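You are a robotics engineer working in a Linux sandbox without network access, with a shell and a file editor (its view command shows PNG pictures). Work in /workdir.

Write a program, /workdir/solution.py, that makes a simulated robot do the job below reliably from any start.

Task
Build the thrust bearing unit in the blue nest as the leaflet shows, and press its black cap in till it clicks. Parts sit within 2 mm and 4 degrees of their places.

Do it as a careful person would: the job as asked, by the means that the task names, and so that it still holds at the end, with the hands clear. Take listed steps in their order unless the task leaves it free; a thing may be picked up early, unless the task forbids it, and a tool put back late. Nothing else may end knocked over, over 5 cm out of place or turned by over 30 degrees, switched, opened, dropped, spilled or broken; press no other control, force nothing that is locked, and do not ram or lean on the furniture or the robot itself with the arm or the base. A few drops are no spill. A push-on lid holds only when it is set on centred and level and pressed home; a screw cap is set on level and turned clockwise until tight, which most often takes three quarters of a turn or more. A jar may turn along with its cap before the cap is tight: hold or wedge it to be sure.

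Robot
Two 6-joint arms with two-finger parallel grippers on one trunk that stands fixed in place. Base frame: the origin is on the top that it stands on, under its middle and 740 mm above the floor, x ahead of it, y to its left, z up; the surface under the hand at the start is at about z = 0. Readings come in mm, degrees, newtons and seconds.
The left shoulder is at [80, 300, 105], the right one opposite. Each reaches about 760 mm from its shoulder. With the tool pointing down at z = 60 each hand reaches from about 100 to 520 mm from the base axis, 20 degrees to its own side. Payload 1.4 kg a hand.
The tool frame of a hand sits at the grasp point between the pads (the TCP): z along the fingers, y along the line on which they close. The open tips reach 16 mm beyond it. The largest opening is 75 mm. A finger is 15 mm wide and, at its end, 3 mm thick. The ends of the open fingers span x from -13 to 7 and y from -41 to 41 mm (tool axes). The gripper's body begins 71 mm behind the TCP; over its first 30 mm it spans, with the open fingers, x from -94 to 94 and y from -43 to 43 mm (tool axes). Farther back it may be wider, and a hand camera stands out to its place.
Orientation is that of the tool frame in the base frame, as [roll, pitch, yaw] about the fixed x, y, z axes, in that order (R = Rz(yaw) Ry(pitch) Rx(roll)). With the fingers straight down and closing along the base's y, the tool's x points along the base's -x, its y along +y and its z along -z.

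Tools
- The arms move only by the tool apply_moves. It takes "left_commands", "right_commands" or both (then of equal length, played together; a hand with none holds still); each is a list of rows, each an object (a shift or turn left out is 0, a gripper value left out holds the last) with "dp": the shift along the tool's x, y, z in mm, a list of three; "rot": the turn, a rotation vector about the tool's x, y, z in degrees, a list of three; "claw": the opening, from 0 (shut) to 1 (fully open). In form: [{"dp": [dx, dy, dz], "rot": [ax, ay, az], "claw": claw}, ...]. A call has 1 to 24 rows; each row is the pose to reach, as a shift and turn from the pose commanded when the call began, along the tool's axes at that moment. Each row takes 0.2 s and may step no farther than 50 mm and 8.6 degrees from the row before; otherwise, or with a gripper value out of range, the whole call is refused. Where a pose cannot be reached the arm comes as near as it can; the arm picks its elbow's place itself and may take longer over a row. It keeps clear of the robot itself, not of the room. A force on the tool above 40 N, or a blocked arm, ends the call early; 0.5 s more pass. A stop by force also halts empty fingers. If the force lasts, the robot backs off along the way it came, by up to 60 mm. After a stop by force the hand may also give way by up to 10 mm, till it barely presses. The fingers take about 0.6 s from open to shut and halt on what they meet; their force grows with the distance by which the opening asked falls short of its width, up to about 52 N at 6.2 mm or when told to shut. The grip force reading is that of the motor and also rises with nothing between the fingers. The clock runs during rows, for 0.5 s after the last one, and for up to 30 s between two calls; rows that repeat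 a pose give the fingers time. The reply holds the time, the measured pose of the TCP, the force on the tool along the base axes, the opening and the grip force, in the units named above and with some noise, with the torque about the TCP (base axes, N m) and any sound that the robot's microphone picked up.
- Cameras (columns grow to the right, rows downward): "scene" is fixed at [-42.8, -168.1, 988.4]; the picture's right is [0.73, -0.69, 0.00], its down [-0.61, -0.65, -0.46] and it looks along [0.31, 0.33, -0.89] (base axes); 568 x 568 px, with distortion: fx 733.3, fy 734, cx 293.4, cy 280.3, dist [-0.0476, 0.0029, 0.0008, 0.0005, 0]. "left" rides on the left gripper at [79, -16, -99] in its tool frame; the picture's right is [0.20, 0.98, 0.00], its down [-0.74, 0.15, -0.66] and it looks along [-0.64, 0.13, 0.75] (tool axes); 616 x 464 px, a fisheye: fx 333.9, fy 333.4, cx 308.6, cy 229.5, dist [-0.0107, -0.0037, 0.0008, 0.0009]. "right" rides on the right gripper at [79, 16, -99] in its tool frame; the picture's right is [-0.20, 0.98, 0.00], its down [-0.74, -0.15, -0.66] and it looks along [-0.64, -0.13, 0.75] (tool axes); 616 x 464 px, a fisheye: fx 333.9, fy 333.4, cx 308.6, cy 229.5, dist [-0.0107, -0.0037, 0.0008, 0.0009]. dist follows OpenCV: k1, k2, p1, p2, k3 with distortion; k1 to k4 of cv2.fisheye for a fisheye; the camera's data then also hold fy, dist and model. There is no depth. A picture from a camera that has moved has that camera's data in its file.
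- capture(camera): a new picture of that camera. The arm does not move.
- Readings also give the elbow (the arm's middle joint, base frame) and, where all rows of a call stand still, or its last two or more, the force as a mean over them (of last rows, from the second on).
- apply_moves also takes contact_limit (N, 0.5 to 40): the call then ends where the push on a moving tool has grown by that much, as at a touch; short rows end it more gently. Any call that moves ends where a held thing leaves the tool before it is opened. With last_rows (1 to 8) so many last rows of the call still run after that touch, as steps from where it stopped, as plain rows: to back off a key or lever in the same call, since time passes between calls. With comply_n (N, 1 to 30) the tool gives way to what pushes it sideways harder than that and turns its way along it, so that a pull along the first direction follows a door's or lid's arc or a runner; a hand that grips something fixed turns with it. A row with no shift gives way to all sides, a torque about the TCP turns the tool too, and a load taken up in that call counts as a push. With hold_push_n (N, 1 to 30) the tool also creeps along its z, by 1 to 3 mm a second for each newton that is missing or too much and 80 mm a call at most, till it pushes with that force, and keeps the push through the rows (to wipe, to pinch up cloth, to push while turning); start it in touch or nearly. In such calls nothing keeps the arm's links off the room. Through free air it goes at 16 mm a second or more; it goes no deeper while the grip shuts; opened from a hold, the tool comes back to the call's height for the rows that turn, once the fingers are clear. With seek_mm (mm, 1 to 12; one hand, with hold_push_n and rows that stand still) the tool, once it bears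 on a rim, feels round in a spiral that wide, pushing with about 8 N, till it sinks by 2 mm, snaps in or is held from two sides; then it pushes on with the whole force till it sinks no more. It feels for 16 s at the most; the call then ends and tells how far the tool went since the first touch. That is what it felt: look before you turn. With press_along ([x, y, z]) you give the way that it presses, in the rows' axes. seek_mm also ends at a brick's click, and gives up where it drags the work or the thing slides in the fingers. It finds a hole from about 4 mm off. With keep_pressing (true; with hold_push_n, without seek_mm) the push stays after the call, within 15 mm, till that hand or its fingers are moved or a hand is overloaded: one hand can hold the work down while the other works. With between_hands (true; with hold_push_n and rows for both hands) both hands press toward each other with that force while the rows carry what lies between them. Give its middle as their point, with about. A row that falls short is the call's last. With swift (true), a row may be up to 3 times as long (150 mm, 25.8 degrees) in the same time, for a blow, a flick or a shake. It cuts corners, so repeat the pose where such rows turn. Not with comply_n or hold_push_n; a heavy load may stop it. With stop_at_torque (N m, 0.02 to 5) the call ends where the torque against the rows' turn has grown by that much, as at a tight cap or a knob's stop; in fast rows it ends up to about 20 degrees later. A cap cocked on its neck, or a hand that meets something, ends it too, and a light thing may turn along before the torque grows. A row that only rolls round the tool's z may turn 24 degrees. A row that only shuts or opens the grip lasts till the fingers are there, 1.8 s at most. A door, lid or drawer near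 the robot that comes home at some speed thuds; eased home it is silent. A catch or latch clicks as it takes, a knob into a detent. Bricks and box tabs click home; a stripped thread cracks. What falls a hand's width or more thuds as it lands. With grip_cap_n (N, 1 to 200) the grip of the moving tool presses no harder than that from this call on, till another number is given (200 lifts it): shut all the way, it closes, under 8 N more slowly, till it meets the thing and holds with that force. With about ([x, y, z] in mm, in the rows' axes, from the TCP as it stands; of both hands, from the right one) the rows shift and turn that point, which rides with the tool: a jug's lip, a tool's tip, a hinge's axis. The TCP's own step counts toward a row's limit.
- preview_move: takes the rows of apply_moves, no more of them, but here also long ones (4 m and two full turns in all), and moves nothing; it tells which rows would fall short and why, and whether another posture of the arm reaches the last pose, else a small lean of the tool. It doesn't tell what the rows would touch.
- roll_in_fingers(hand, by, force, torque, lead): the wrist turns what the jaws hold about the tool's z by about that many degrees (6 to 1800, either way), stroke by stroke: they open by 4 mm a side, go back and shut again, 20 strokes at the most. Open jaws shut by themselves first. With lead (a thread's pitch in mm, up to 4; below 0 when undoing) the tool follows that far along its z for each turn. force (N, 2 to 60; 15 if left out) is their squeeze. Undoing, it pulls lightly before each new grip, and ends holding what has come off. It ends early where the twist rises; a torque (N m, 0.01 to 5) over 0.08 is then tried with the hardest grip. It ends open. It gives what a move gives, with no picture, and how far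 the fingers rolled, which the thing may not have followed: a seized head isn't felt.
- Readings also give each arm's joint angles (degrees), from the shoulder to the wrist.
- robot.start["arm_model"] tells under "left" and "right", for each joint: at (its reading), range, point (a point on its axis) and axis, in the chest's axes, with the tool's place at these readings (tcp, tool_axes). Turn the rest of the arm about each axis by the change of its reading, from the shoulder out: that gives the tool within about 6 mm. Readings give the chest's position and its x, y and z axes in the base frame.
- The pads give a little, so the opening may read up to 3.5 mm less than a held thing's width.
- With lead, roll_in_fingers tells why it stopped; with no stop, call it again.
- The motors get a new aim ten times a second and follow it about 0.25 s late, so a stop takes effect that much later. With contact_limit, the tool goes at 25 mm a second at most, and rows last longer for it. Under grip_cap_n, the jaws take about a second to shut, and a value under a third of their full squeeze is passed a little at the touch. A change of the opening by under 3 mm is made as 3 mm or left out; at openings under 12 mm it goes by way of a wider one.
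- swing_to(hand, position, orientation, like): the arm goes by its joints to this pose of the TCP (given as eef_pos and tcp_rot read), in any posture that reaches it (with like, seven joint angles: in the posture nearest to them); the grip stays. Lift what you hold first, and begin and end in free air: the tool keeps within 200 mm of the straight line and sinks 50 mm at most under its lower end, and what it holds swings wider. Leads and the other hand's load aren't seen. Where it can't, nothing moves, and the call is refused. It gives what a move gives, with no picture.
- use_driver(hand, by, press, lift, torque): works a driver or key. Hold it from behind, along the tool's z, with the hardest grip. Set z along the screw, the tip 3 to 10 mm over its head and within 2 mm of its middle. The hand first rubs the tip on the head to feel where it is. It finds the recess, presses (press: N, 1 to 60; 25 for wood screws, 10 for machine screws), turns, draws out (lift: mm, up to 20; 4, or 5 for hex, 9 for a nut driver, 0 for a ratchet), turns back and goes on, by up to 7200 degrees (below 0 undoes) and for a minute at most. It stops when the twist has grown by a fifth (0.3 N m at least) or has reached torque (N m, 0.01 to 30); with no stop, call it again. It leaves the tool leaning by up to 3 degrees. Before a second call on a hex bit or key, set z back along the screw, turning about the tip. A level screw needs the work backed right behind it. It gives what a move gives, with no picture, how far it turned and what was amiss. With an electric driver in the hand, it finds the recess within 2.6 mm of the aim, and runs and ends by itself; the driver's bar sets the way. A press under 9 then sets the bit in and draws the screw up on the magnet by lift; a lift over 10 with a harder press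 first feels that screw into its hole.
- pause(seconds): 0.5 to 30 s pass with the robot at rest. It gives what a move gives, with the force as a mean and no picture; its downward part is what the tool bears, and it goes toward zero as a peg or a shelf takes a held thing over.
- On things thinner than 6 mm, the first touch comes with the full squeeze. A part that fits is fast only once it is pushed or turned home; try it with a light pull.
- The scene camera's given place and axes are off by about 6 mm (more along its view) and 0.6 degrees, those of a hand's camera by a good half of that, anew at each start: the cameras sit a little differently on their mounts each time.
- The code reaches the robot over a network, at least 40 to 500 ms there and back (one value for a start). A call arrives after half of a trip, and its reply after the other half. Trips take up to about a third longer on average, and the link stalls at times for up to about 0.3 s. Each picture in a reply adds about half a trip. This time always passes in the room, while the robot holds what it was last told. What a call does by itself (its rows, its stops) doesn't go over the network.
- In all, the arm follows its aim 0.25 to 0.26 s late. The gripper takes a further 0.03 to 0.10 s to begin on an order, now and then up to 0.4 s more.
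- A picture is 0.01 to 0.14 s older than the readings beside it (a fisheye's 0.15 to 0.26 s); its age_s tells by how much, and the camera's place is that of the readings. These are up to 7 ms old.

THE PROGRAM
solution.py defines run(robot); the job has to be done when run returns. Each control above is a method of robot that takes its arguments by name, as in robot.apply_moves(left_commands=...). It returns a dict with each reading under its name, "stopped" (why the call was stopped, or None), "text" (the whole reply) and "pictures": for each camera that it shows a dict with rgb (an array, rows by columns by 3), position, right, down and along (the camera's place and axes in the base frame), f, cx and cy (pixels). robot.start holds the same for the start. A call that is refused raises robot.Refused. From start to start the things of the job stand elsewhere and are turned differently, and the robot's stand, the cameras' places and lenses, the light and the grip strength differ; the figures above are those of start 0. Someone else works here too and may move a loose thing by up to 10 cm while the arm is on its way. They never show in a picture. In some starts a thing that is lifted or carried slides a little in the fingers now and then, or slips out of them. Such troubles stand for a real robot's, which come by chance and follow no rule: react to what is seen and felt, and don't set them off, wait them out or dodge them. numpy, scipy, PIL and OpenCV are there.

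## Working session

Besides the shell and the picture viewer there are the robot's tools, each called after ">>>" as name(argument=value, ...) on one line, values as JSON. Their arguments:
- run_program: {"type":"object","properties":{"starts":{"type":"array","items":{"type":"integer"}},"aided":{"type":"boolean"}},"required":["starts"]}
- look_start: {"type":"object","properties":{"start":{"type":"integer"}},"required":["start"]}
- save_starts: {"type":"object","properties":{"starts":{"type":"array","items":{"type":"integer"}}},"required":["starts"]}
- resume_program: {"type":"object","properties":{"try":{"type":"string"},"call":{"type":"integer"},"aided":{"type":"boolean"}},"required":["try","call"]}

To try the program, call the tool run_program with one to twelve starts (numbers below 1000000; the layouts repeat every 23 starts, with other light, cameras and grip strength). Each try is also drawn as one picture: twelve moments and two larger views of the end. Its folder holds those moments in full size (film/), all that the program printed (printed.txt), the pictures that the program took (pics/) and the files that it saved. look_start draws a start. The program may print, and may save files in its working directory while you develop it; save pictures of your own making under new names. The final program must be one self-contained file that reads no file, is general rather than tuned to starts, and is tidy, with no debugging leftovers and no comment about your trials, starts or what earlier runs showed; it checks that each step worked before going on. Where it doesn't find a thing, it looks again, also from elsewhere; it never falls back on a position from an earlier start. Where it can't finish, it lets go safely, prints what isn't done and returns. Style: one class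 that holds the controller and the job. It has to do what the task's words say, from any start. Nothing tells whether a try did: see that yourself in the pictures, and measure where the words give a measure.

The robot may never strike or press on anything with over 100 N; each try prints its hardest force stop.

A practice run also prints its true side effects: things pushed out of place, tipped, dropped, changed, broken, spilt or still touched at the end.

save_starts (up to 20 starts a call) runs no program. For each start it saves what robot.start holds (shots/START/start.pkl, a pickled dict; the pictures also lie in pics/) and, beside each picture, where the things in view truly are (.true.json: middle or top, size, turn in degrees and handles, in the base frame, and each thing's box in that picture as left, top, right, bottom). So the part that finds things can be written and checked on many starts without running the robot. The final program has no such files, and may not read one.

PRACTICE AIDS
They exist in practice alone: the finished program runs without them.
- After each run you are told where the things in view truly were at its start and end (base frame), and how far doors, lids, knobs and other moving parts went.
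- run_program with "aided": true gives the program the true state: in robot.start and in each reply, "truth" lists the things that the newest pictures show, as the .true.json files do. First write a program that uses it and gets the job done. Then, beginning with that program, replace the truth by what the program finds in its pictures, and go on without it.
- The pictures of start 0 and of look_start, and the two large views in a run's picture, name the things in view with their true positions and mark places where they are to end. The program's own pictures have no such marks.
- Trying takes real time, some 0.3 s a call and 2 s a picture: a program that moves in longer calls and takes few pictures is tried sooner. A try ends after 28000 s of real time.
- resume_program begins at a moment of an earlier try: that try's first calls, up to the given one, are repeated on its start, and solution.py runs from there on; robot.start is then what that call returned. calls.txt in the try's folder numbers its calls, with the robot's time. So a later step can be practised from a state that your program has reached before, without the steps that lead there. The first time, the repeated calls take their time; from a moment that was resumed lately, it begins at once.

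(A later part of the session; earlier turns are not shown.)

```bash
cd /workdir/dev; ls; wc -l src/*; cat src/b_vis.py
```

```text
__pycache__
a1.py
a10.py
a2.py
a3.py
a4.py
a5.py
a6.py
a7.py
a8.py
a9.py
apex.pkl
b1.py
b2.py
b3.py
b4.py
b5.py
c1.py
c2.py
c3.py
dbg.py
e1.py
e2.py
ed.py
ef.py
fl.py
fo.py
kin.py
l1.py
l2.py
l3.py
l4.py
l5.py
lay.pkl
lay.py
m0.png
m1.png
m2.png
m3.png
mk.sh
mont.py
n1.py
nests.pkl
prog.py
prog_ok1.py
prog_ok2.py
r1.py
sh.py
src
src_v1
src_v2
src_v3
st.py
stub.py
stub_drop.py
t1.py
t2.py
t3.py
u1.py
u2.py
u3.py
u4.py
u5.py
u6.py
u7.py
u8.py
v.png
vis.py
w1.py
w2.py
w3.py
w4.py
w5.py
xp.py
zoom.py
zz.py
   75 src/a_geo.py
  300 src/b_vis.py
   63 src/c_arm.py
  709 src/d_job.py
 1147 total
def camera_of(picture):
    axes = Rotation.from_matrix(np.transpose([picture["right"], picture["down"], picture["along"]]))
    return frame(picture["position"], axes.as_rotvec(degrees=True))


def make_view(picture, camera):
    """A picture made ready for measuring; its colours are told relative to the green bench."""
    rgb = picture["rgb"].astype(np.float32)
    log = np.log(cv2.GaussianBlur(rgb, (0, 0), 0.8) + 8)
    tone = log @ np.float32([[1 / 3, 1, 0.5], [1 / 3, 0, -1], [1 / 3, -1, 0.5]])
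    bench = (tone[..., 2] < -0.11) & (log.argmax(-1) == 1)
    tone -= np.median(tone[bench] if bench.any() else tone.reshape(-1, 3), 0)
    grey = rgb.mean(-1, keepdims=True)
    return SimpleNamespace(lens=picture, camera=camera, tone=tone,
                           vivid=cv2.GaussianBlur(2 * rgb - grey, (0, 0), 0.7),
                           clear=np.ones(rgb.shape[:2], np.float32))


def project(view, points):
    """The pixels at which points of the base frame appear."""
    x, y, z = np.moveaxis(apply(inv(view.camera), points), -1, 0)
    lens, k = view.lens, view.lens["dist"]
    if lens["model"] == "fisheye":
        r = np.hypot(x, y) + 1e-9
        t = np.arctan2(r, z)
        scale = t * np.polyval([k[3], k[2], k[1], k[0], 1], np.minimum(t * t, 2)) / r
        u, v = x * scale, y * scale
    else:
        a, b = x / np.maximum(z, 50), y / np.maximum(z, 50)
        r = np.minimum(a * a + b * b, 0.6)
        scale = np.polyval([k[4], k[1], k[0], 1], r)
        u = a * scale + 2 * k[2] * a * b + k[3] * (r + 2 * a * a)
        v = b * scale + 2 * k[3] * a * b + k[2] * (r + 2 * b * b)
    return np.stack([lens["f"] * u + lens["cx"], lens["fy"] * v + lens["cy"]], -1)


def sample(image, pixels):
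    return cv2.remap(image, pixels.astype(np.float32), None, cv2.INTER_LINEAR)


def cover(view, points, margin=0):
    """The mask of the picture's part that the hull of these points covers."""
    mask = np.zeros_like(view.clear)
    hull = cv2.convexHull(np.rint(project(view, points)).astype(np.int32).reshape(-1, 2))
    cv2.fillConvexPoly(mask, hull, 1.0)
    if margin:
        cv2.polylines(mask, [hull], True, float(margin > 0), 2 * abs(margin))
    return mask


def without(view, *masks):
    """The view with these parts of it left out."""
    return SimpleNamespace(**{**vars(view), "clear": view.clear * (1 - np.max(masks, 0))})


def bulk(kind, pose):
    return apply(pose, np.vstack([circle(r, z, 36) for _, r, *ends in BODIES[kind] for z in ends]))


def lowest(kind, pose):
    return bulk(kind, pose)[:, 2].min()


def lying(kind, turn):
    """The pose of a part that lies on the ground with its middle over the origin, tipped by a rotation vector."""
    pose = frame(turn=turn) @ frame((0, 0, -bulk(kind, np.eye(4))[:, 2].max() / 2))
    return frame((0, 0, -lowest(kind, pose))) @ pose


def colours(tone):
    """How well each pixel's colour suits each kind of thing, from 0 to 1."""
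    light, warm, pale = np.moveaxis(tone, -1, 0)
    grey = ramp(pale, 0.06, 0.12) * ramp(abs(warm), 0.4, 0.25)
    return {"nest": ramp(warm, -0.2, -0.35) * ramp(pale, 0.03, 0.1),
            "cup": ramp(warm, 0.3, 0.5) * ramp(pale, 0.12, 0.04),
            "cage": ramp(warm, 0.1, 0.3) * ramp(pale, 0.03, 0.1),
            "washer": grey * ramp(warm, 0.3, 0.15),
            "cap": grey * ramp(light, -0.1, -0.35),
            "paper": grey * ramp(light, -0.25, 0.05),
            "bench": ramp(pale, 0.12, 0.06) * ramp(abs(warm), 0.3, 0.15)}


def tones_at(view, points):
    """The colours of those of the points that show."""
    pixels = project(view, points)[None]
    return sample(view.tone, pixels)[sample(view.clear, pixels) > 0.9]


def has_rim(view, pose, z):
    """Whether a cup shows a rim at this end, rather than its plain base."""
    pixels = project(view, apply(pose, [circle(23, z), circle(27.5, z)]))
    inner, outer = sample(view.tone, pixels)
    shows = sample(view.clear, pixels).min(0) > 0.9
    return (norm(inner - outer, axis=1)[shows] > 0.25).sum() > shows.sum() / 2


def looks_like(view, kind, pose):
    """Whether a part lying in this pose looks like one of its kind: gold, striped with rollers, holed or dark."""
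    face, middle = (tones_at(view, apply(pose, circle(radius, FACE_HEIGHT[kind], 120))) for radius in (20, 7))
    if min(len(face), len(middle)) < 20:
        return False
    eye = (inv(pose) @ view.camera)[:3, 3]
    facing = eye[2] / norm(eye)
    light, warm, pale = np.median(face, 0)
    gold, green = warm - 4 * pale > 0.9, pale < 0.07 and warm < 0.25
    if kind == "cup":
        return gold and (abs(facing) < 0.5 or has_rim(view, pose, 27 * (facing > 0)) == (facing > 0))
    contrast = np.median(face, 0) - np.median(middle, 0)
    grey = warm > -0.25 and not (gold or green)
    striped, holed = np.median(abs(face[4:, 1] - face[:-4, 1])) > 0.15, norm(contrast[1:]) > 0.12
    return {"cage": striped, "cap": grey and light < -0.2 and (abs(facing) < 0.5 or not (striped or holed)),
            "washer": grey and not striped and (holed or contrast[0] > 0.25 and light > -0.55)}[kind]


def band(inner, outer, cell):
    """A kernel that takes the mean over a ring, and the direction of each of its cells."""
    steps = np.arange(-int(outer / cell) - 1, int(outer / cell) + 2) * cell
    x, y = np.moveaxis(lattice(steps, steps), -1, 0)
    weight = ramp(abs(np.hypot(x, y) - (inner + outer) / 2) - (outer - inner) / 2, cell / 2, -cell / 2)
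    return weight / weight.sum(), np.arctan2(y, x)


def spot(view, kind, foot, centre, half):
    """Places of a level patch that look like the thing by colour and outline: (score, position), best first."""
    cell = 1.5
    hole, radius, _, top = BODIES[kind][0]
    points = lattice(*[c + np.arange(-h - 70, h + 70, cell) for c, h in zip(centre, half)], [foot + top])[:, :, 0]
    pixels = project(view, points)
    tone, clear = sample(view.tone, pixels), cv2.erode(sample(view.clear, pixels), None)
    colour = colours(tone)[kind]

    def mean(layer, inner, outer):
        kernel = band(inner, outer, cell)[0]
        return cv2.filter2D(layer * clear, -1, kernel) / np.maximum(cv2.filter2D(clear, -1, kernel), 0.7)

    smooth = cv2.GaussianBlur(tone * np.float32([1, 0.7, 1.5]), (0, 0), 0.8)
    gx, gy = np.gradient(smooth, axis=(0, 1))
    power = (gx * gx + gy * gy).sum(-1) + 0.04 ** 2
    along, across = clear * (gx * gx - gy * gy).sum(-1) / power, clear * (2 * gx * gy).sum(-1) / power

    def roundness(r):
        kernel, angle = band(r - 1, r + 1, cell)
        return cv2.filter2D(along, -1, kernel * np.cos(2 * angle)) + cv2.filter2D(across, -1, kernel * np.sin(2 * angle))

    if kind == "nest":
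        score = (mean(colour, 32, 46) - 1.5 * mean(colour, 80, 90)).clip(0) * (0.6 + 0.4 * roundness(hole))
    elif kind in ("cup", "cap"):
        score = (mean(colour, -2, radius - 3) - 0.7 * mean(colour, 38, 44)).clip(0) * (0.25 + roundness(radius))
    else:
        score = np.sqrt(mean(colour, hole + 2, radius - 2).clip(0)) * (roundness(radius) + roundness(hole)) / 2
    peaks = (score == cv2.dilate(score, np.ones((21, 21)))) & (score > 0.2)
    return sorted(zip(score[peaks], points[peaks] - (0, 0, top)), key=lambda peak: -peak[0])


def along_sides(corners, spacing):
    """Points along a chain of straight edges, and the edges' directions there."""
    points, ways = [], []
    for a, b in zip(corners, corners[1:]):
        shares = np.linspace(0, 1, int(norm(b - a) / spacing) + 3)[1:-1]
        points += [a + share * (b - a) for share in shares]
        ways += [(b - a) / norm(b - a)] * len(shares)
    return np.array(points), np.array(ways)


def outline(kind, eye):
    """Points and directions of the edges of a thing that show from eye, all in its own axes."""
    if kind == "fingers":
        points, ways = along_sides(FINGER_LINE + (0, 37.5, 0), 1.3)
        return np.vstack([points, points * (1, -1, 1)]), np.vstack([ways, ways * (1, -1, 1)])
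    points = np.vstack([circle(r, z, int(3 * r)) for r, z in EDGES[kind]])
    ways = np.cross((0, 0, 1), points) / norm(points[:, :2], axis=1, keepdims=True)
    rays = (eye - points) / norm(eye - points, axis=1, keepdims=True)
    probes = points[:, None] + rays[:, None] * np.arange(1.5, 70, 0.7)[:, None]
    r, z = norm(probes[..., :2], axis=-1), probes[..., 2]
    shows = np.ones(len(points), bool)
    for inner, outer, low, high in BODIES[kind]:
        shows &= ~((r > inner + 0.3) & (r < outer - 0.4) & (z > low + 0.3) & (z < high - 0.3)).any(1)
    points, ways = points[shows], ways[shows]
    if kind == "nest":
        corners = np.array([(1, 1, 0), (-1, 1, 0), (-1, -1, 0), (1, -1, 0), (1, 1, 0)]) * (*NEST_HALF, 0)
        foot, way = along_sides(corners, 4)
        side = NEST_TOP * np.cross(eye - foot, way)[:, 2] / eye[2]  # how wide the plate's side looks
        near, top = side > 0, (side <= 0) | (side > 1)
        head = circle(1, 0, 12)
        screws = [np.sign(corner) * NEST_SCREW + 4.8 * head + (0, 0, NEST_TOP + 0.5) for corner in corners[:4]]
        points = np.vstack([points, foot[top] + (0, 0, NEST_TOP), foot[near], *screws])
        ways = np.vstack([ways, way[top], way[near], *[np.cross((0, 0, 1), head)] * 4])
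    return points, ways


def nearest_edges(view, pixels, normals, reach):
    """For every half pixel along each normal: where the nearest edge lies, and how plain it is."""
    steps = np.arange(-reach - 1.5, reach + 1.6, 0.5)
    lines = pixels[:, None] + steps[:, None] * normals[:, None]
    sideways = (normals[:, ::-1] * (1, -1))[:, None]
    profile = np.mean([sample(view.vivid, lines + k * sideways) for k in (-2, -1, 0, 1, 2)], 0)
    slope = norm(profile[:, 4:] - profile[:, :-4], axis=-1)
    before, here, after, steps = slope[:, :-2], slope[:, 1:-1], slope[:, 2:], steps[3:-3]
    faint = 2 + 0.03 * profile[:, 3:-3].mean(-1)
    plain = ramp(here, faint, 3 * faint) * (here >= before) * (here > after)
    places = steps + 0.25 * np.clip((before - after) / np.minimum(before - 2 * here + after, -1e-6), -1, 1)
    cost = abs(steps[:, None] - steps).astype(np.float32) + np.where(plain > 0, 2 - 2 * plain, 99)[:, None]
    nearest = cost.argmin(-1)
    return np.take_along_axis(places, nearest, 1), np.take_along_axis(plain, nearest, 1)


def fit(view, kind, guess, spread, reach=14):
    """Lays a thing's edges on those of the picture.

    spread is the doubt in the guess along and about its own axes. Gives the pose and
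    the share of the visible edges that the picture bears out.
    """
    rng = np.random.default_rng(0)
    prior = np.diag(1 / np.square(spread, dtype=float))
    change, support = np.zeros(6), 0.0

    def posed(x):
        return guess @ frame(x[:3], x[3:])

    for reach, tries in ((reach, 150), (5, 30), (3, 1)):
        points, ways = outline(kind, (inv(posed(change)) @ view.camera)[:3, 3])
        pixels = project(view, apply(posed(change), points))
        shows = sample(view.clear, pixels[None])[0] > 0.99
        if shows.sum() < 20:
            return guess, 0.0
        points, ways, pixels = points[shows], ways[shows], pixels[shows]
        normals = (project(view, apply(posed(change), points + 0.1 * ways)) - pixels)[:, ::-1] * (1, -1)
        normals /= norm(normals, axis=1, keepdims=True)
        slopes = np.transpose([((project(view, apply(posed(change + step), points)) - pixels) * normals).sum(1) / 0.01
                               for step in 0.01 * np.eye(6)])
        places, plain = nearest_edges(view, pixels, normals, reach)
        count, rows = len(points), np.arange(len(points))
        scatter = inv(prior + slopes.T @ slopes / (count * (reach / 3.5) ** 2))
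        moves = rng.multivariate_normal(np.zeros(6), scatter, tries, method="cholesky")
        moves[0] = 0
        for width in np.geomspace(reach / 4, 0.6, 8):
            shifts = moves @ slopes.T
            cells = np.rint(2 * (shifts.clip(-reach, reach) + reach)).astype(int)
            misses = places[rows, cells] - shifts
            weights = plain[rows, cells] / (1 + (misses / width) ** 2) ** 2 * 150 / count
            pull = (weights * misses) @ slopes - (change + moves) @ prior
            moves += np.linalg.solve((slopes.T * weights[:, None]) @ slopes + prior, pull[..., None])[..., 0]
        supports = (plain[rows, cells] * np.exp(-0.5 * (misses / 0.8) ** 2)).mean(1)
        best = np.argmax(supports - 0.004 * ((change + moves) ** 2 @ prior).sum(1))
        change, support = change + moves[best], supports[best]
    return posed(change), support


def sheet_points(across, up):
    """Points of the leaflet's sheet; its axes are x backward and y along its foot."""
    lean = np.radians(SHEET_LEAN)
    return lattice(up, across).reshape(-1, 2) @ [[np.cos(lean), 0, np.sin(lean)], [0, 1, 0]]


def paper_in(view):
    """How much each pixel looks like printed paper; below zero for all else, most so for the bench."""
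    tint, light = colours(view.tone), view.tone[..., 0]
    detail = cv2.blur(abs(light - cv2.blur(light, (9, 9))) * view.clear, (31, 31))
    printed = ramp(detail / np.maximum(cv2.blur(view.clear, (31, 31)), 0.1), 0.015, 0.045)
    return cv2.GaussianBlur((tint["paper"] * printed - 0.2 - tint["bench"]) * view.clear, (0, 0), 2)


def find_leaflet(overviews, hand_views):
    """The leaflet's pose: where a sheet has most paper inside its border, least outside, and hides no bare bench."""
    scene, paper = overviews[0], np.mean([paper_in(view) for view in overviews], 0)
    across, up = np.linspace(10 - SHEET_HALF, SHEET_HALF - 10, 10), np.linspace(10, SHEET_LENGTH - 10, 6)
    inside = sheet_points(across, up)
    layers = [(scene, paper, inside), (scene, -paper, sheet_points(across, [0]) - (12, 0, 0)),
              (scene, -paper.clip(-0.3), sheet_points([-SHEET_HALF - 12, SHEET_HALF + 12], up)),
              (scene, -paper.clip(0), sheet_points(across, [SHEET_LENGTH + 40]))]
    for view in hand_views:
        bare = cv2.blur(colours(view.tone)["bench"] * view.clear, (7, 7))
        layers.append((view, -2 * cv2.erode(bare, np.ones((35, 35))), inside))

    def placed(points):
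        flat = (points[:, 0] + 1j * points[:, 1]) * np.exp(1j * np.radians(tries[:, 2:])) + tries @ [[1], [1j], [0]]
        return np.stack([flat.real, flat.imag, np.broadcast_to(points[:, 2], flat.shape)], -1)

    rng = np.random.default_rng(0)
    tries = rng.uniform((200, -450, -85), (800, 450, 85), (30000, 3))
    tries[:, 2] += np.degrees(np.arctan2(tries[:, 1], tries[:, 0]))
    for scatter in (30, 20, 12, 8, 5, 3, 0):
        middle, beside, over, _ = np.moveaxis(placed(sheet_points([0, 1], [150, 151])), 1, 0)
        ray = scene.camera[:3, 3] - middle
        facing = (np.cross(over - middle, beside - middle) * ray).sum(1) / norm(ray, axis=1)
        score = sum(sample(layer, project(view, placed(points))).sum(1) for view, layer, points in layers)
        best = tries[np.argsort(-score * facing.clip(0, 0.75))[:200]]
        tries = np.repeat(best, 25, 0) + rng.normal(size=(5000, 3)) * scatter * (1, 1, 0.3)
    return frame((*best[0, :2], 0), (0, 0, best[0, 2]))


def shadow(view, balls):
    """The mask of what balls (x, y, z, radius) hide."""
    mask = np.zeros_like(view.clear)
    sizes = view.lens["f"] * balls[:, 3] / norm(balls[:, :3] - view.camera[:3, 3], axis=1)
    for pixel, size in zip(project(view, balls[:, :3]), sizes):
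        cv2.circle(mask, (int(pixel[0]), int(pixel[1])), int(size), 1.0, -1)
    return mask
```

```bash
cd /workdir/dev; cat src/d_job.py | head -420
```

```text
WIDE = 75.0
JOINT_LAG = np.array([0.5, 1.3, 1.0, 1.2, 1.1, 0.8])  # how far friction holds each joint behind its command
JOINT_SAG = np.array([0, 0.25, 0.15, 0, 0, 0])
ARM_STIFFNESS = 1400.0  # N mm a degree, of shoulder and elbow
PAD = np.array([2.5, 0, 13.5])  # the point between the fingertips that grips, in the tool's axes
RINGS = ("washer", "cage")
SEATS = (6.0, 14.0, 18.5, 24.5, 18.5)  # height of each part's foot in the unit
RIM = 33.0
MOUTH = {"cup": 13.0, "washer": 33.0, "cage": 32.0, "cap": 29.0}  # height of a part's foot as it enters
# Where a part is gripped, as (height, width): from above, and round its girth when it lies overturned.
GRIPS = {"cup": (18.0, 60.0), "washer": (2.2, 50.0), "cage": (3.0, 49.0), "cap": (25.0, 32.0)}
GIRTHS = {"cup": (12.5, 60.0), "cap": (17.0, 57.0)}
RESTS = {"cup": (0, 90, 180), "washer": (0,), "cage": (0,), "cap": (0, 47, 138, 180)}  # tilts at which a part stays
OPENING = {"cup": WIDE, "washer": 68.0, "cage": 67.0, "cap": 72.0}
CUP_WEIGHT = 3.0
HOVER, CARRY = 72.0, 50.0  # heights of the fingertips on the way, and of a carried part


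def bearing(hand, pose):
    x, y, _ = pose[:3, 3] - ARM_FOOT[hand]
    return np.degrees(np.arctan2(y, x))


def reach_of(hand, pose):
    return norm((pose[:3, 3] - ARM_FOOT[hand])[:2])


def stance(hand, pose, twist=0):
    """A round thing's pose, turned about its axis so that x points away from the arm."""
    x, y, _ = pose[:3, :3].T @ ((pose[:3, 3] - ARM_FOOT[hand]) * (1, 1, 0))
    return pose @ frame(turn=(0, 0, np.degrees(np.arctan2(y, x)) + twist))


def tilt_of(pose):
    return np.degrees(np.arccos(np.clip(pose[2, 2], -1, 1)))


def lean_of(tool):
    return np.degrees(np.arctan2(-tool[2, 0], -tool[2, 2]))


def grip_of(kind, lean):
    return GRIPS[kind] if kind in RINGS or -30 < lean < 57 else GIRTHS[kind]


def grasp(kind, lean):
    """The tool's pose in a part's axes, the fingertips leaning away from the arm."""
    return frame((0, 0, grip_of(kind, lean)[0]), (0, 180 - lean, 0)) @ frame(-PAD)


def entries(kind):
    """A part's possible poses as it enters the unit: a dipped edge goes in first, and starts a little inside."""
    return [frame((0.1 * dip, 0, MOUTH[kind]), (0, -dip, 0)) for dip in ((12, -12) if kind in RINGS else (2,))]


def raised(pose, height):
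    return frame((0, 0, height)) @ pose


def tip_height(tool):
    return apply(tool, FINGER_LINE)[:, 2].min()


def above(tool):
    return raised(tool, HOVER - tip_height(tool))


def over_rim(ring, hold, axis):
    """The grasp of a ring that leans in the cup, moved up its slope till the fingertips clear the rim."""
    lift = max(RIM + 1 - tip_height(inv(axis) @ ring @ hold), 0)
    return inv(ring) @ frame((*-3.5 * min(lift, 4.5) * ring[:2, 2], lift)) @ ring @ hold


def swung(hand, pose, angle):
    return frame(ARM_FOOT[hand], (0, 0, angle)) @ frame(-ARM_FOOT[hand]) @ pose


def blend(start, goal, share):
    return frame(share * (goal - start)[:3, 3]) @ start @ frame(turn=share * turn_of(inv(start) @ goal))


def shares(start, goal, step, turn_step):
    """Divides a move into even steps."""
    count = int(max(norm((goal - start)[:3, 3]) / step, norm(turn_of(inv(start) @ goal)) / turn_step)) + 1
    return np.arange(1, count + 1) / count


def way(hand, stops, step):
    """Poses that swing round the arm's foot from stop to stop."""
    poses = stops[:1]
    for start, goal in zip(stops, stops[1:]):
        swing = bearing(hand, goal) - bearing(hand, start)
        poses += [swung(hand, blend(start, swung(hand, goal, -swing), share), swing * share)
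                  for share in shares(start, goal, step, 5)]
    return poses


def drawn_in(hand, pose, reach):
    """The pose moved toward the arm's foot till it is within that reach."""
    return frame((pose[:3, 3] - ARM_FOOT[hand]) * (1, 1, 0) * min(reach / reach_of(hand, pose) - 1, 0)) @ pose


class BearingJob:
    """Drives the two arms and builds the unit."""

    def __init__(self, robot):
        self.robot = robot
        self.reading = robot.start
        self.arms = {hand: SimpleNamespace(
            command=self.tool(hand), opening=WIDE, lag=np.tile(JOINT_LAG, (3, 1)), stick=np.tile(JOINT_LAG, (3, 1)),
            given_mount=inv(self.tool(hand)) @ camera_of(robot.start["pictures"][hand]), mount=None, finger_pictures=[],
            home=frame(ARM_FOOT[hand], (0, 0, self.joints(hand)[0])) @ frame((170, 0, 20), (0, 178, 0)),
            nest=None, knows_nest=False) for hand in HANDS}
        self.scene_shift = np.eye(4)
        self.leaflet = self.bench = self.load = self.near_hand = self.last_hand = None
        self.first_views, self.hints, self.vain_places, self.vain_grasps = [], [], [], []
        self.done, self.clicked = 0, False

    # Moving

    def tool(self, hand):
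        return pose_of(self.reading, hand)

    def joints(self, hand):
        return joints_for(hand, self.tool(hand))

    def width(self, hand):
        return self.reading[hand + "_grip_width"]

    def send(self, hand, joint_rows):
        """Plays rows of joint angles."""
        arm, poses = self.arms[hand], [self.arms[hand].command]
        for joints in np.clip(joint_rows - self.sag(hand), *JOINT_RANGE.T):
            start, goal = poses[-1], links(hand, joints)[-1]
            poses += [blend(start, goal, share) for share in shares(start, goal, 49, 8.4)]
        for first in range(1, len(poses), 24):
            moves = inv(arm.command) @ poses[first:first + 24]
            rows = [{"dp": move[:3, 3].tolist(), "rot": turn_of(move).tolist(), "claw": arm.opening / WIDE}
                    for move in moves]
            self.reading = self.robot.apply_moves(**{hand + "_commands": rows})
            arm.command = arm.command @ moves[-1]
            self.clicked |= any(line.startswith("heard") and ("snap" in line or "click" in line)
                                for line in self.reading["text"].splitlines())
            stop = self.reading["stopped"]
            if stop or first + 24 < len(poses) and norm(self.miss(hand, arm.command)) > 45:
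                arm.command = self.tool(hand)
                self.relax(hand)
                raise RuntimeError(stop or f"the {hand} hand was held up on its way")

    def relax(self, hand):
        """Sets the command afresh to where the arm is; not with a stretched arm, which would lurch."""
        if self.joints(hand)[2] < 45:
            return
        command = links(hand, self.joints(hand) - self.sag(hand))[-1]
        with suppress(self.robot.Refused):
            self.reading = self.robot.swing_to(
                hand=hand, position=command[:3, 3].tolist(),
                orientation=Rotation.from_matrix(command[:3, :3]).as_euler("xyz", degrees=True).tolist())
            self.arms[hand].command = command

    def glide(self, hand, goal, step, by=()):
        """Moves to a pose, leading each joint by as much as its friction holds it back."""
        arm = self.arms[hand]
        path = np.array([joints_for(hand, pose) for pose in way(hand, [self.tool(hand), *by, goal], step)])
        steps = np.diff(path, axis=0)
        ways = (np.sign(steps) * (abs(steps) * len(steps) > 0.15)).astype(int)
        rows = list(path[1:] + ways * arm.lag[ways, range(6)])
        self.send(hand, rows + [rows[-1]] * 3 + [path[-1]])
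        short = (path[-1] - self.joints(hand)) * ways[-1]
        arm.lag[ways[-1], range(6)] += 0.5 * short.clip(-0.4, 0.4) * (abs(steps[-1]) > 0.3)

    def travel(self, hand, goal):
        """Goes to a pose in free air."""
        self.glide(hand, goal, 30, self.detour(hand, goal))
        if norm(self.miss(hand, goal)) > 25:
            raise RuntimeError(f"the {hand} hand fell short of where it was sent")

    def focus(self, hand):
        """The point that is steered, in the tool's axes: the foot of a held part, or else the fingertips."""
        return self.load.held[:3, 3] if self.is_holding(hand) else PAD

    def levers(self, hand):
        """How the steered point moves for one degree of each joint."""
        return np.array([self.miss(hand, links(hand, self.joints(hand) + step)[-1]) for step in np.eye(6)])

    def give(self, hand, force):
        """How far the joints yield to a force that pulls the fingertips down."""
        return np.degrees(-self.levers(hand)[:, 2]) * force / ARM_STIFFNESS * (0, 1, 1, 0, 0, 0)

    def sag(self, hand):
        return JOINT_SAG + self.give(hand, CUP_WEIGHT * (self.is_holding(hand) and not self.done))

    def miss(self, hand, goal):
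        return apply(goal - self.tool(hand), self.focus(hand))

    def settle(self, hand, goal, near, near_height):
        """Brings the steered point to where it is in a pose, by short nudges of shoulder and wrist."""
        stick, used = self.arms[hand].stick.copy(), [1, 3, 4]
        for _ in range(8):
            miss, levers = self.miss(hand, goal), self.levers(hand)[used]
            if norm(miss) > 14:
                raise RuntimeError(f"the {hand} hand is held off its place")
            if norm(miss[:2]) < near and abs(miss[2]) < near_height:
                self.arms[hand].stick = stick
                return
            wanted = np.linalg.solve(levers.T, miss)
            if abs(wanted[0] * levers[0, 2]) < 0.9 * near_height:
                wanted = np.r_[0, np.linalg.solve(levers[1:, :2].T, miss[:2])]
            ways = (np.sign(wanted) * (abs(wanted) * norm(levers, axis=1) > 0.6 * near)).astype(int)
            push, aim = self.joints(hand), self.joints(hand)
            push[used] += ways * (stick[ways, used] + abs(wanted) / 0.75)
            aim[used] += wanted
            self.send(hand, [push, push, push, aim])
            stick[ways, used] += 0.7 * ((aim - self.joints(hand))[used] * ways).clip(-0.2, 0.2)

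    def sink(self, hand, depth):
        """Lowers the hand by the shoulder alone, so that it rests lightly on what it meets."""
        lag, joints = self.arms[hand].lag[1, 1], self.joints(hand)
        leads = np.linspace(0.7 * lag, lag + depth / abs(self.levers(hand)[1, 2]), 10)
        self.send(hand, [joints + (0, lead, 0, 0, 0, 0) for lead in [*leads, leads[-1], leads[-1]]])

    def push(self, hand, force):
        """Presses straight down with about this force, then lets up."""
        joints, lead = self.joints(hand), self.give(hand, force)
        self.send(hand, [joints + lead * min(k / 8, 1) for k in range(1, 12)])
        self.send(hand, [self.joints(hand) + lead * share for share in (0.6, 0.3, 0, 0)])

    def jaws(self, hand, opening):
        self.arms[hand].opening = min(opening, WIDE)
        self.send(hand, [self.joints(hand)] * 5)

    def rise(self, hand):
        """Lets go, and lifts the open hand above everything on the bench."""
        if self.is_holding(hand):
            self.jaws(hand, self.width(hand) + 8)
        if tip_height(self.tool(hand)) < HOVER - 8:
            self.glide(hand, above(self.tool(hand)), 8)
        if self.arms[hand].opening < WIDE:
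            self.jaws(hand, WIDE)

    def is_holding(self, hand):
        return self.arms[hand].opening == 0 and self.width(hand) > 15

    def park(self, but=None):
        for hand, arm in self.arms.items():
            if hand != but and norm(self.miss(hand, arm.home)) > 25:
                self.rise(hand)
                self.travel(hand, arm.home)
                self.relax(hand)

    # Planning

    def strain(self, hand, tool):
        """The cost of a pose: it grows near the joints' ends, the leaflet and the mast, and is endless beyond."""
        joints = joints_for(hand, tool)
        spare = min((joints - JOINT_RANGE[:, 0]).min(), (JOINT_RANGE[:, 1] - joints).min())
        if spare < 2:
            return np.inf
        balls, sheet_gap = arm_balls(hand, joints), np.inf
        mast_gap = (norm(balls[:, None, :3] - MAST[:, :3], axis=-1) - balls[:, 3:] - MAST[:, 3]).min()
        if self.leaflet is not None:
            (x, y, z), lean = apply(inv(self.leaflet), balls[:, :3]).T, np.radians(SHEET_LEAN)
            sides = [z * np.cos(lean) - x * np.sin(lean), abs(y) - SHEET_HALF, z - SHEET_LENGTH * np.sin(lean), -x]
            sheet_gap = (np.max(sides, 0) - balls[:, 3]).min()
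        if min(sheet_gap, mast_gap) < -15 or (apply(tool, HAND_BALLS[4:, :3])[:, 2] < HAND_BALLS[4:, 3] + 5).any():
            return np.inf
        return 4 * max(9 - spare, 0) + max(55 - sheet_gap, 0) ** 2 / 30 + 2 * max(20 - mast_gap, 0)

    def detour(self, hand, goal):
        """The stops on the easiest way to a pose: none, or such that the arm swings where it is drawn in."""
        start = self.tool(hand)
        swing = bearing(hand, goal) - bearing(hand, start)
        routes = [[], [swung(hand, start, swing)], [swung(hand, goal, -swing)],
                  *[[drawn_in(hand, end, reach) for end in (start, goal)] for reach in (350, 290, 230)],
                  [swung(hand, self.arms[hand].home, bearing(hand, end) - bearing(hand, self.arms[hand].home))
                   for end in (start, goal)]]
        costs = [sum(6 + self.strain(hand, pose) for pose in way(hand, [start, *stops, goal], 30)[1:]) for stops in routes]
        if min(costs) == np.inf:
            raise RuntimeError(f"the {hand} hand has no free way")
        return routes[np.argmin(costs)]

    def is_reached(self, hand, tool):
        """Whether the robot can come down to a pose, also some mm off, without meeting itself."""
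        route = way(hand, [self.tool(hand), above(tool)], 60)
        poses = [route[len(route) // 2], route[-1], *[frame(shift) @ tool for shift in circle(10, -4, 6)]]
        rows = [{"dp": move[:3, 3].tolist(), "rot": turn_of(move).tolist()}
                for move in inv(self.arms[hand].command) @ poses]
        return "fall short" not in self.robot.preview_move(**{hand + "_commands": rows})["text"]

    def plan(self, hand, tool, cost, **details):
        """A pose to come down to, with all that it costs."""
        cost += self.strain(hand, tool) + self.strain(hand, above(tool)) / 2
        return SimpleNamespace(hand=hand, tool=tool, cost=cost, **details)

    def easiest(self, plans, purpose):
        """The cheapest of these plans whose pose the robot can take."""
        for plan in sorted(plans, key=lambda plan: plan.cost)[:60]:
            if plan.cost < np.inf and self.is_reached(plan.hand, plan.tool):
                return plan
        raise RuntimeError(f"there is no room to {purpose}")

    def entry_plans(self, hand, kind, held):
        """The ways in which a part can go into the unit as it is held."""
        tools = [(stance(hand, self.arms[hand].nest) @ entry @ inv(held), entry) for entry in entries(kind)]
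        return [self.plan(hand, tool, abs(lean_of(tool) - 8), entry=entry) for tool, entry in tools if -14 < lean_of(tool) < 40]

    def clash(self, hand, kind, tool):
        """How deep the fingers would reach into the unit in taking a part."""
        fingers = [(x, side * y, 16 - back) for back in range(0, 33, 8) for side in (-1, 1)
                   for x in np.linspace(-5 - back, 6, 4) for y in (GRIPS[kind][1] / 2, OPENING[kind] / 2 + 3 + back / 5)]
        x, y, z = apply(inv(self.arms[hand].nest) @ tool, fingers).T
        return np.minimum(33 - np.hypot(x, y), RIM - 1 - z).clip(0).max() * (self.done > 0)

    def clutter(self, tool, *places):
        """How much of the bench is taken up round these places and under the low parts of a leaning hand."""
        places += tuple(ball * (1, 1, 0) for ball in apply(tool, HAND_BALLS[[6, 7, -1], :3]) if ball[2] < 72)
        if not places:
            return 0
        points = np.vstack([circle(radius, 0, radius // 2) + place for radius in range(10, 71, 15) for place in places])
        return len(places) * (1 - colours(tones_at(self.bench, points))["bench"].sum() / len(points))

    def grasp_plan(self, kind, part, hands, view=None):
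        """The easiest grasp of a part: one that can go on to the nest, or else rights it, with the fingers clear."""
        plans, overturned = [], tilt_of(part) > 60
        tips = lattice([-8, 0, 8], [-24, -17, -10, 10, 17, 24], [16]).reshape(-1, 3)
        tips[:, 1] += np.sign(tips[:, 1]) * (OPENING[kind] / 2 - 13)
        for hand, lean in product(hands, range(-176, 180, 4) if overturned else range(-24, 53, 4)):
            onward = np.mean([min([110] + [plan.cost for plan in self.entry_plans(hand, kind, inv(grasp(kind, held)))])
                              for held in (lean - 4, lean, lean + 4)])
            for twist in range(-180, 180, 10) if overturned else range(-90, 91, 15):
                tool = stance(hand, part, twist) @ grasp(kind, lean)
                if overturned and not (-32 < lean_of(tool) < 42 and abs(tool[2, 1]) < 0.2):
                    continue
                cost = 2 * abs(lean) if overturned else 0.3 * abs(lean) + 0.2 * abs(twist)
                cost += onward + 0.02 * reach_of(hand, part) + 300 * max(abs(tool[2, 1]) - 0.06, 0)
                if view:
                    tones = tones_at(view, apply(tool, tips) * (1, 1, 0) + (0, 0, lowest(kind, part) + 5))
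                    cost += 120 * (1 - colours(tones)["bench"]).sum() / len(tips) + 50 * self.clash(hand, kind, tool)
                    cost += 60 * self.clutter(tool) if tilt_of(part) > 15 else 0
                cost += 40 * sum(norm((tool - vain)[:3, 3]) < 15 and norm(turn_of(inv(vain) @ tool)) < 20
                                 for vain in self.vain_grasps)
                plans.append(self.plan(hand, tool, cost, lean=lean, twist=twist, goes_on=onward < 110))
        return self.easiest(plans, f"take the {kind}")

    # Looking

    def look(self, hand):
        """A view from a hand's camera; pictures of the open fingers tell how the camera sits."""
        arm = self.arms[hand]
        picture = self.robot.capture(camera=hand)["pictures"][hand]
        if arm.opening == WIDE and len(arm.finger_pictures) < 4:
            arm.finger_pictures.append(picture["rgb"])
            blurred = make_view({**picture, "rgb": np.mean(arm.finger_pictures, 0)}, arm.given_mount)
            arm.mount = inv(fit(blurred, "fingers", np.eye(4), (4, 3, 4, 0.4, 0.4, 0.4), 24)[0]) @ arm.given_mount
        return hand_view(picture, self.tool(hand), arm.mount, self.width(hand))

    def overview(self):
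        """The scene camera's view, less what the robot hides."""
        picture = self.robot.capture(camera="scene")["pictures"]["scene"]
        view = make_view(picture, self.scene_shift @ camera_of(picture))
        return without(view, shadow(view, np.vstack([MAST] + [arm_balls(hand, self.joints(hand)) for hand in HANDS])))

    def look_around(self):
        """Views of the bench: first with the hands drawn back, then with each swung to other places."""
        self.park()
        self.bench = self.overview()
        yield [self.bench, *map(self.look, HANDS)]
        for angles, (hand, inward) in product(((35, 70), (-30, -60)), zip(HANDS, (-1, 1))):
            for angle in angles:
                pose = swung(hand, frame((30, 0, 30)) @ self.arms[hand].home, inward * angle)
                if self.strain(hand, pose) < 20 and (inv(self.leaflet) @ pose)[0, 3] < -50:
                    self.park(but=hand)
                    self.travel(hand, pose)
                    yield [self.overview(), self.look(hand)]

    def sightings(self, view, kind):
        """Where a view shows such a thing on the bench; places that were tried in vain count for less."""
        sheet = apply(self.leaflet, sheet_points(np.linspace(-SHEET_HALF, SHEET_HALF, 5), [20, 150, SHEET_LENGTH]))
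        found = [sighting for foot in {0, PEG_SHOULDER * (kind in RINGS)}
                 for sighting in spot(without(view, cover(view, sheet)), kind, foot, (380, 0), (330, 600))]
        barred = [(MAST[0, :3], 50)] + [(foot, 100) for foot in ARM_FOOT.values()]
        barred += [(arm.nest[:3, 3], 35) for arm in self.arms.values() if kind in RINGS]
        return [(score * 0.7 ** sum(norm((place - vain)[:2]) < 35 for vain in self.vain_places), place)
                for score, place in found if all(norm((place - other)[:2]) > gap for other, gap in barred)]

    def search(self, kind):
        """The likeliest place of a thing; looks on from elsewhere while no sighting is plain."""
        found = [(0.6 * score, place) for view in self.first_views for score, place in self.sightings(view, kind)]
        for views in self.look_around():
            found += [sighting for view in views for sighting in self.sightings(view, kind)]
            if any(score > 0.68 for score, _ in found):
                break
        if not found:
            raise RuntimeError(f"no {kind} is to be seen")
        return max(found, key=lambda sighting: sighting[0])[1]

    def measure(self, view, kind, guesses, spread, reach, least=0.42):
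        pose, support = max((fit(view, kind, guess, spread, reach) for guess in guesses),
                            key=lambda result: result[1], default=(None, 0))
        if support < least:
            raise RuntimeError(f"the {kind} is not where it was expected")
        return pose

    def locate(self, hand, view, kind, place):
        """The pose of the loose part that lies nearest to a place, level, tipped or overturned; None if none does."""
        level, poses = frame(turn=turn_of(self.arms[hand].nest)), []
        for found in [at for foot in (0, PEG_SHOULDER) for _, at in spot(view, kind, foot, place, (30, 30))[:4]]:
            toward = (view.camera[:3, 3] - found) * (1, 1, 0)
            fits = [fit(view, kind, frame(found + share * toward) @ level, (10, 10, 10, 1.5, 1.5, 0.01), 16)
                    for share in (0, 0.1, 0.2, 0.3)]
            for tilt, lead in TILTS[kind].items():
                for turn in circle(tilt, 0, 12 if 30 < tilt < 150 else 6):
                    guess = frame(found) @ level @ lying(kind, turn)
                    pose, support = fit(view, kind, guess, (8, 8, 10, 10, 10, 0.01), 20)
                    fits.append((pose, support - lead))
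            poses += [(norm(project(view, bulk(kind, pose).mean(0)) - project(view, place)) / 200 - support, pose)
                      for pose, support in sorted(fits, key=lambda result: -result[1])
                      if support > 0.5 and -12 < lowest(kind, pose) < 42 and looks_like(view, kind, pose)][:1]
        return min(poses, key=lambda result: result[0], default=(0, None))[1]
```

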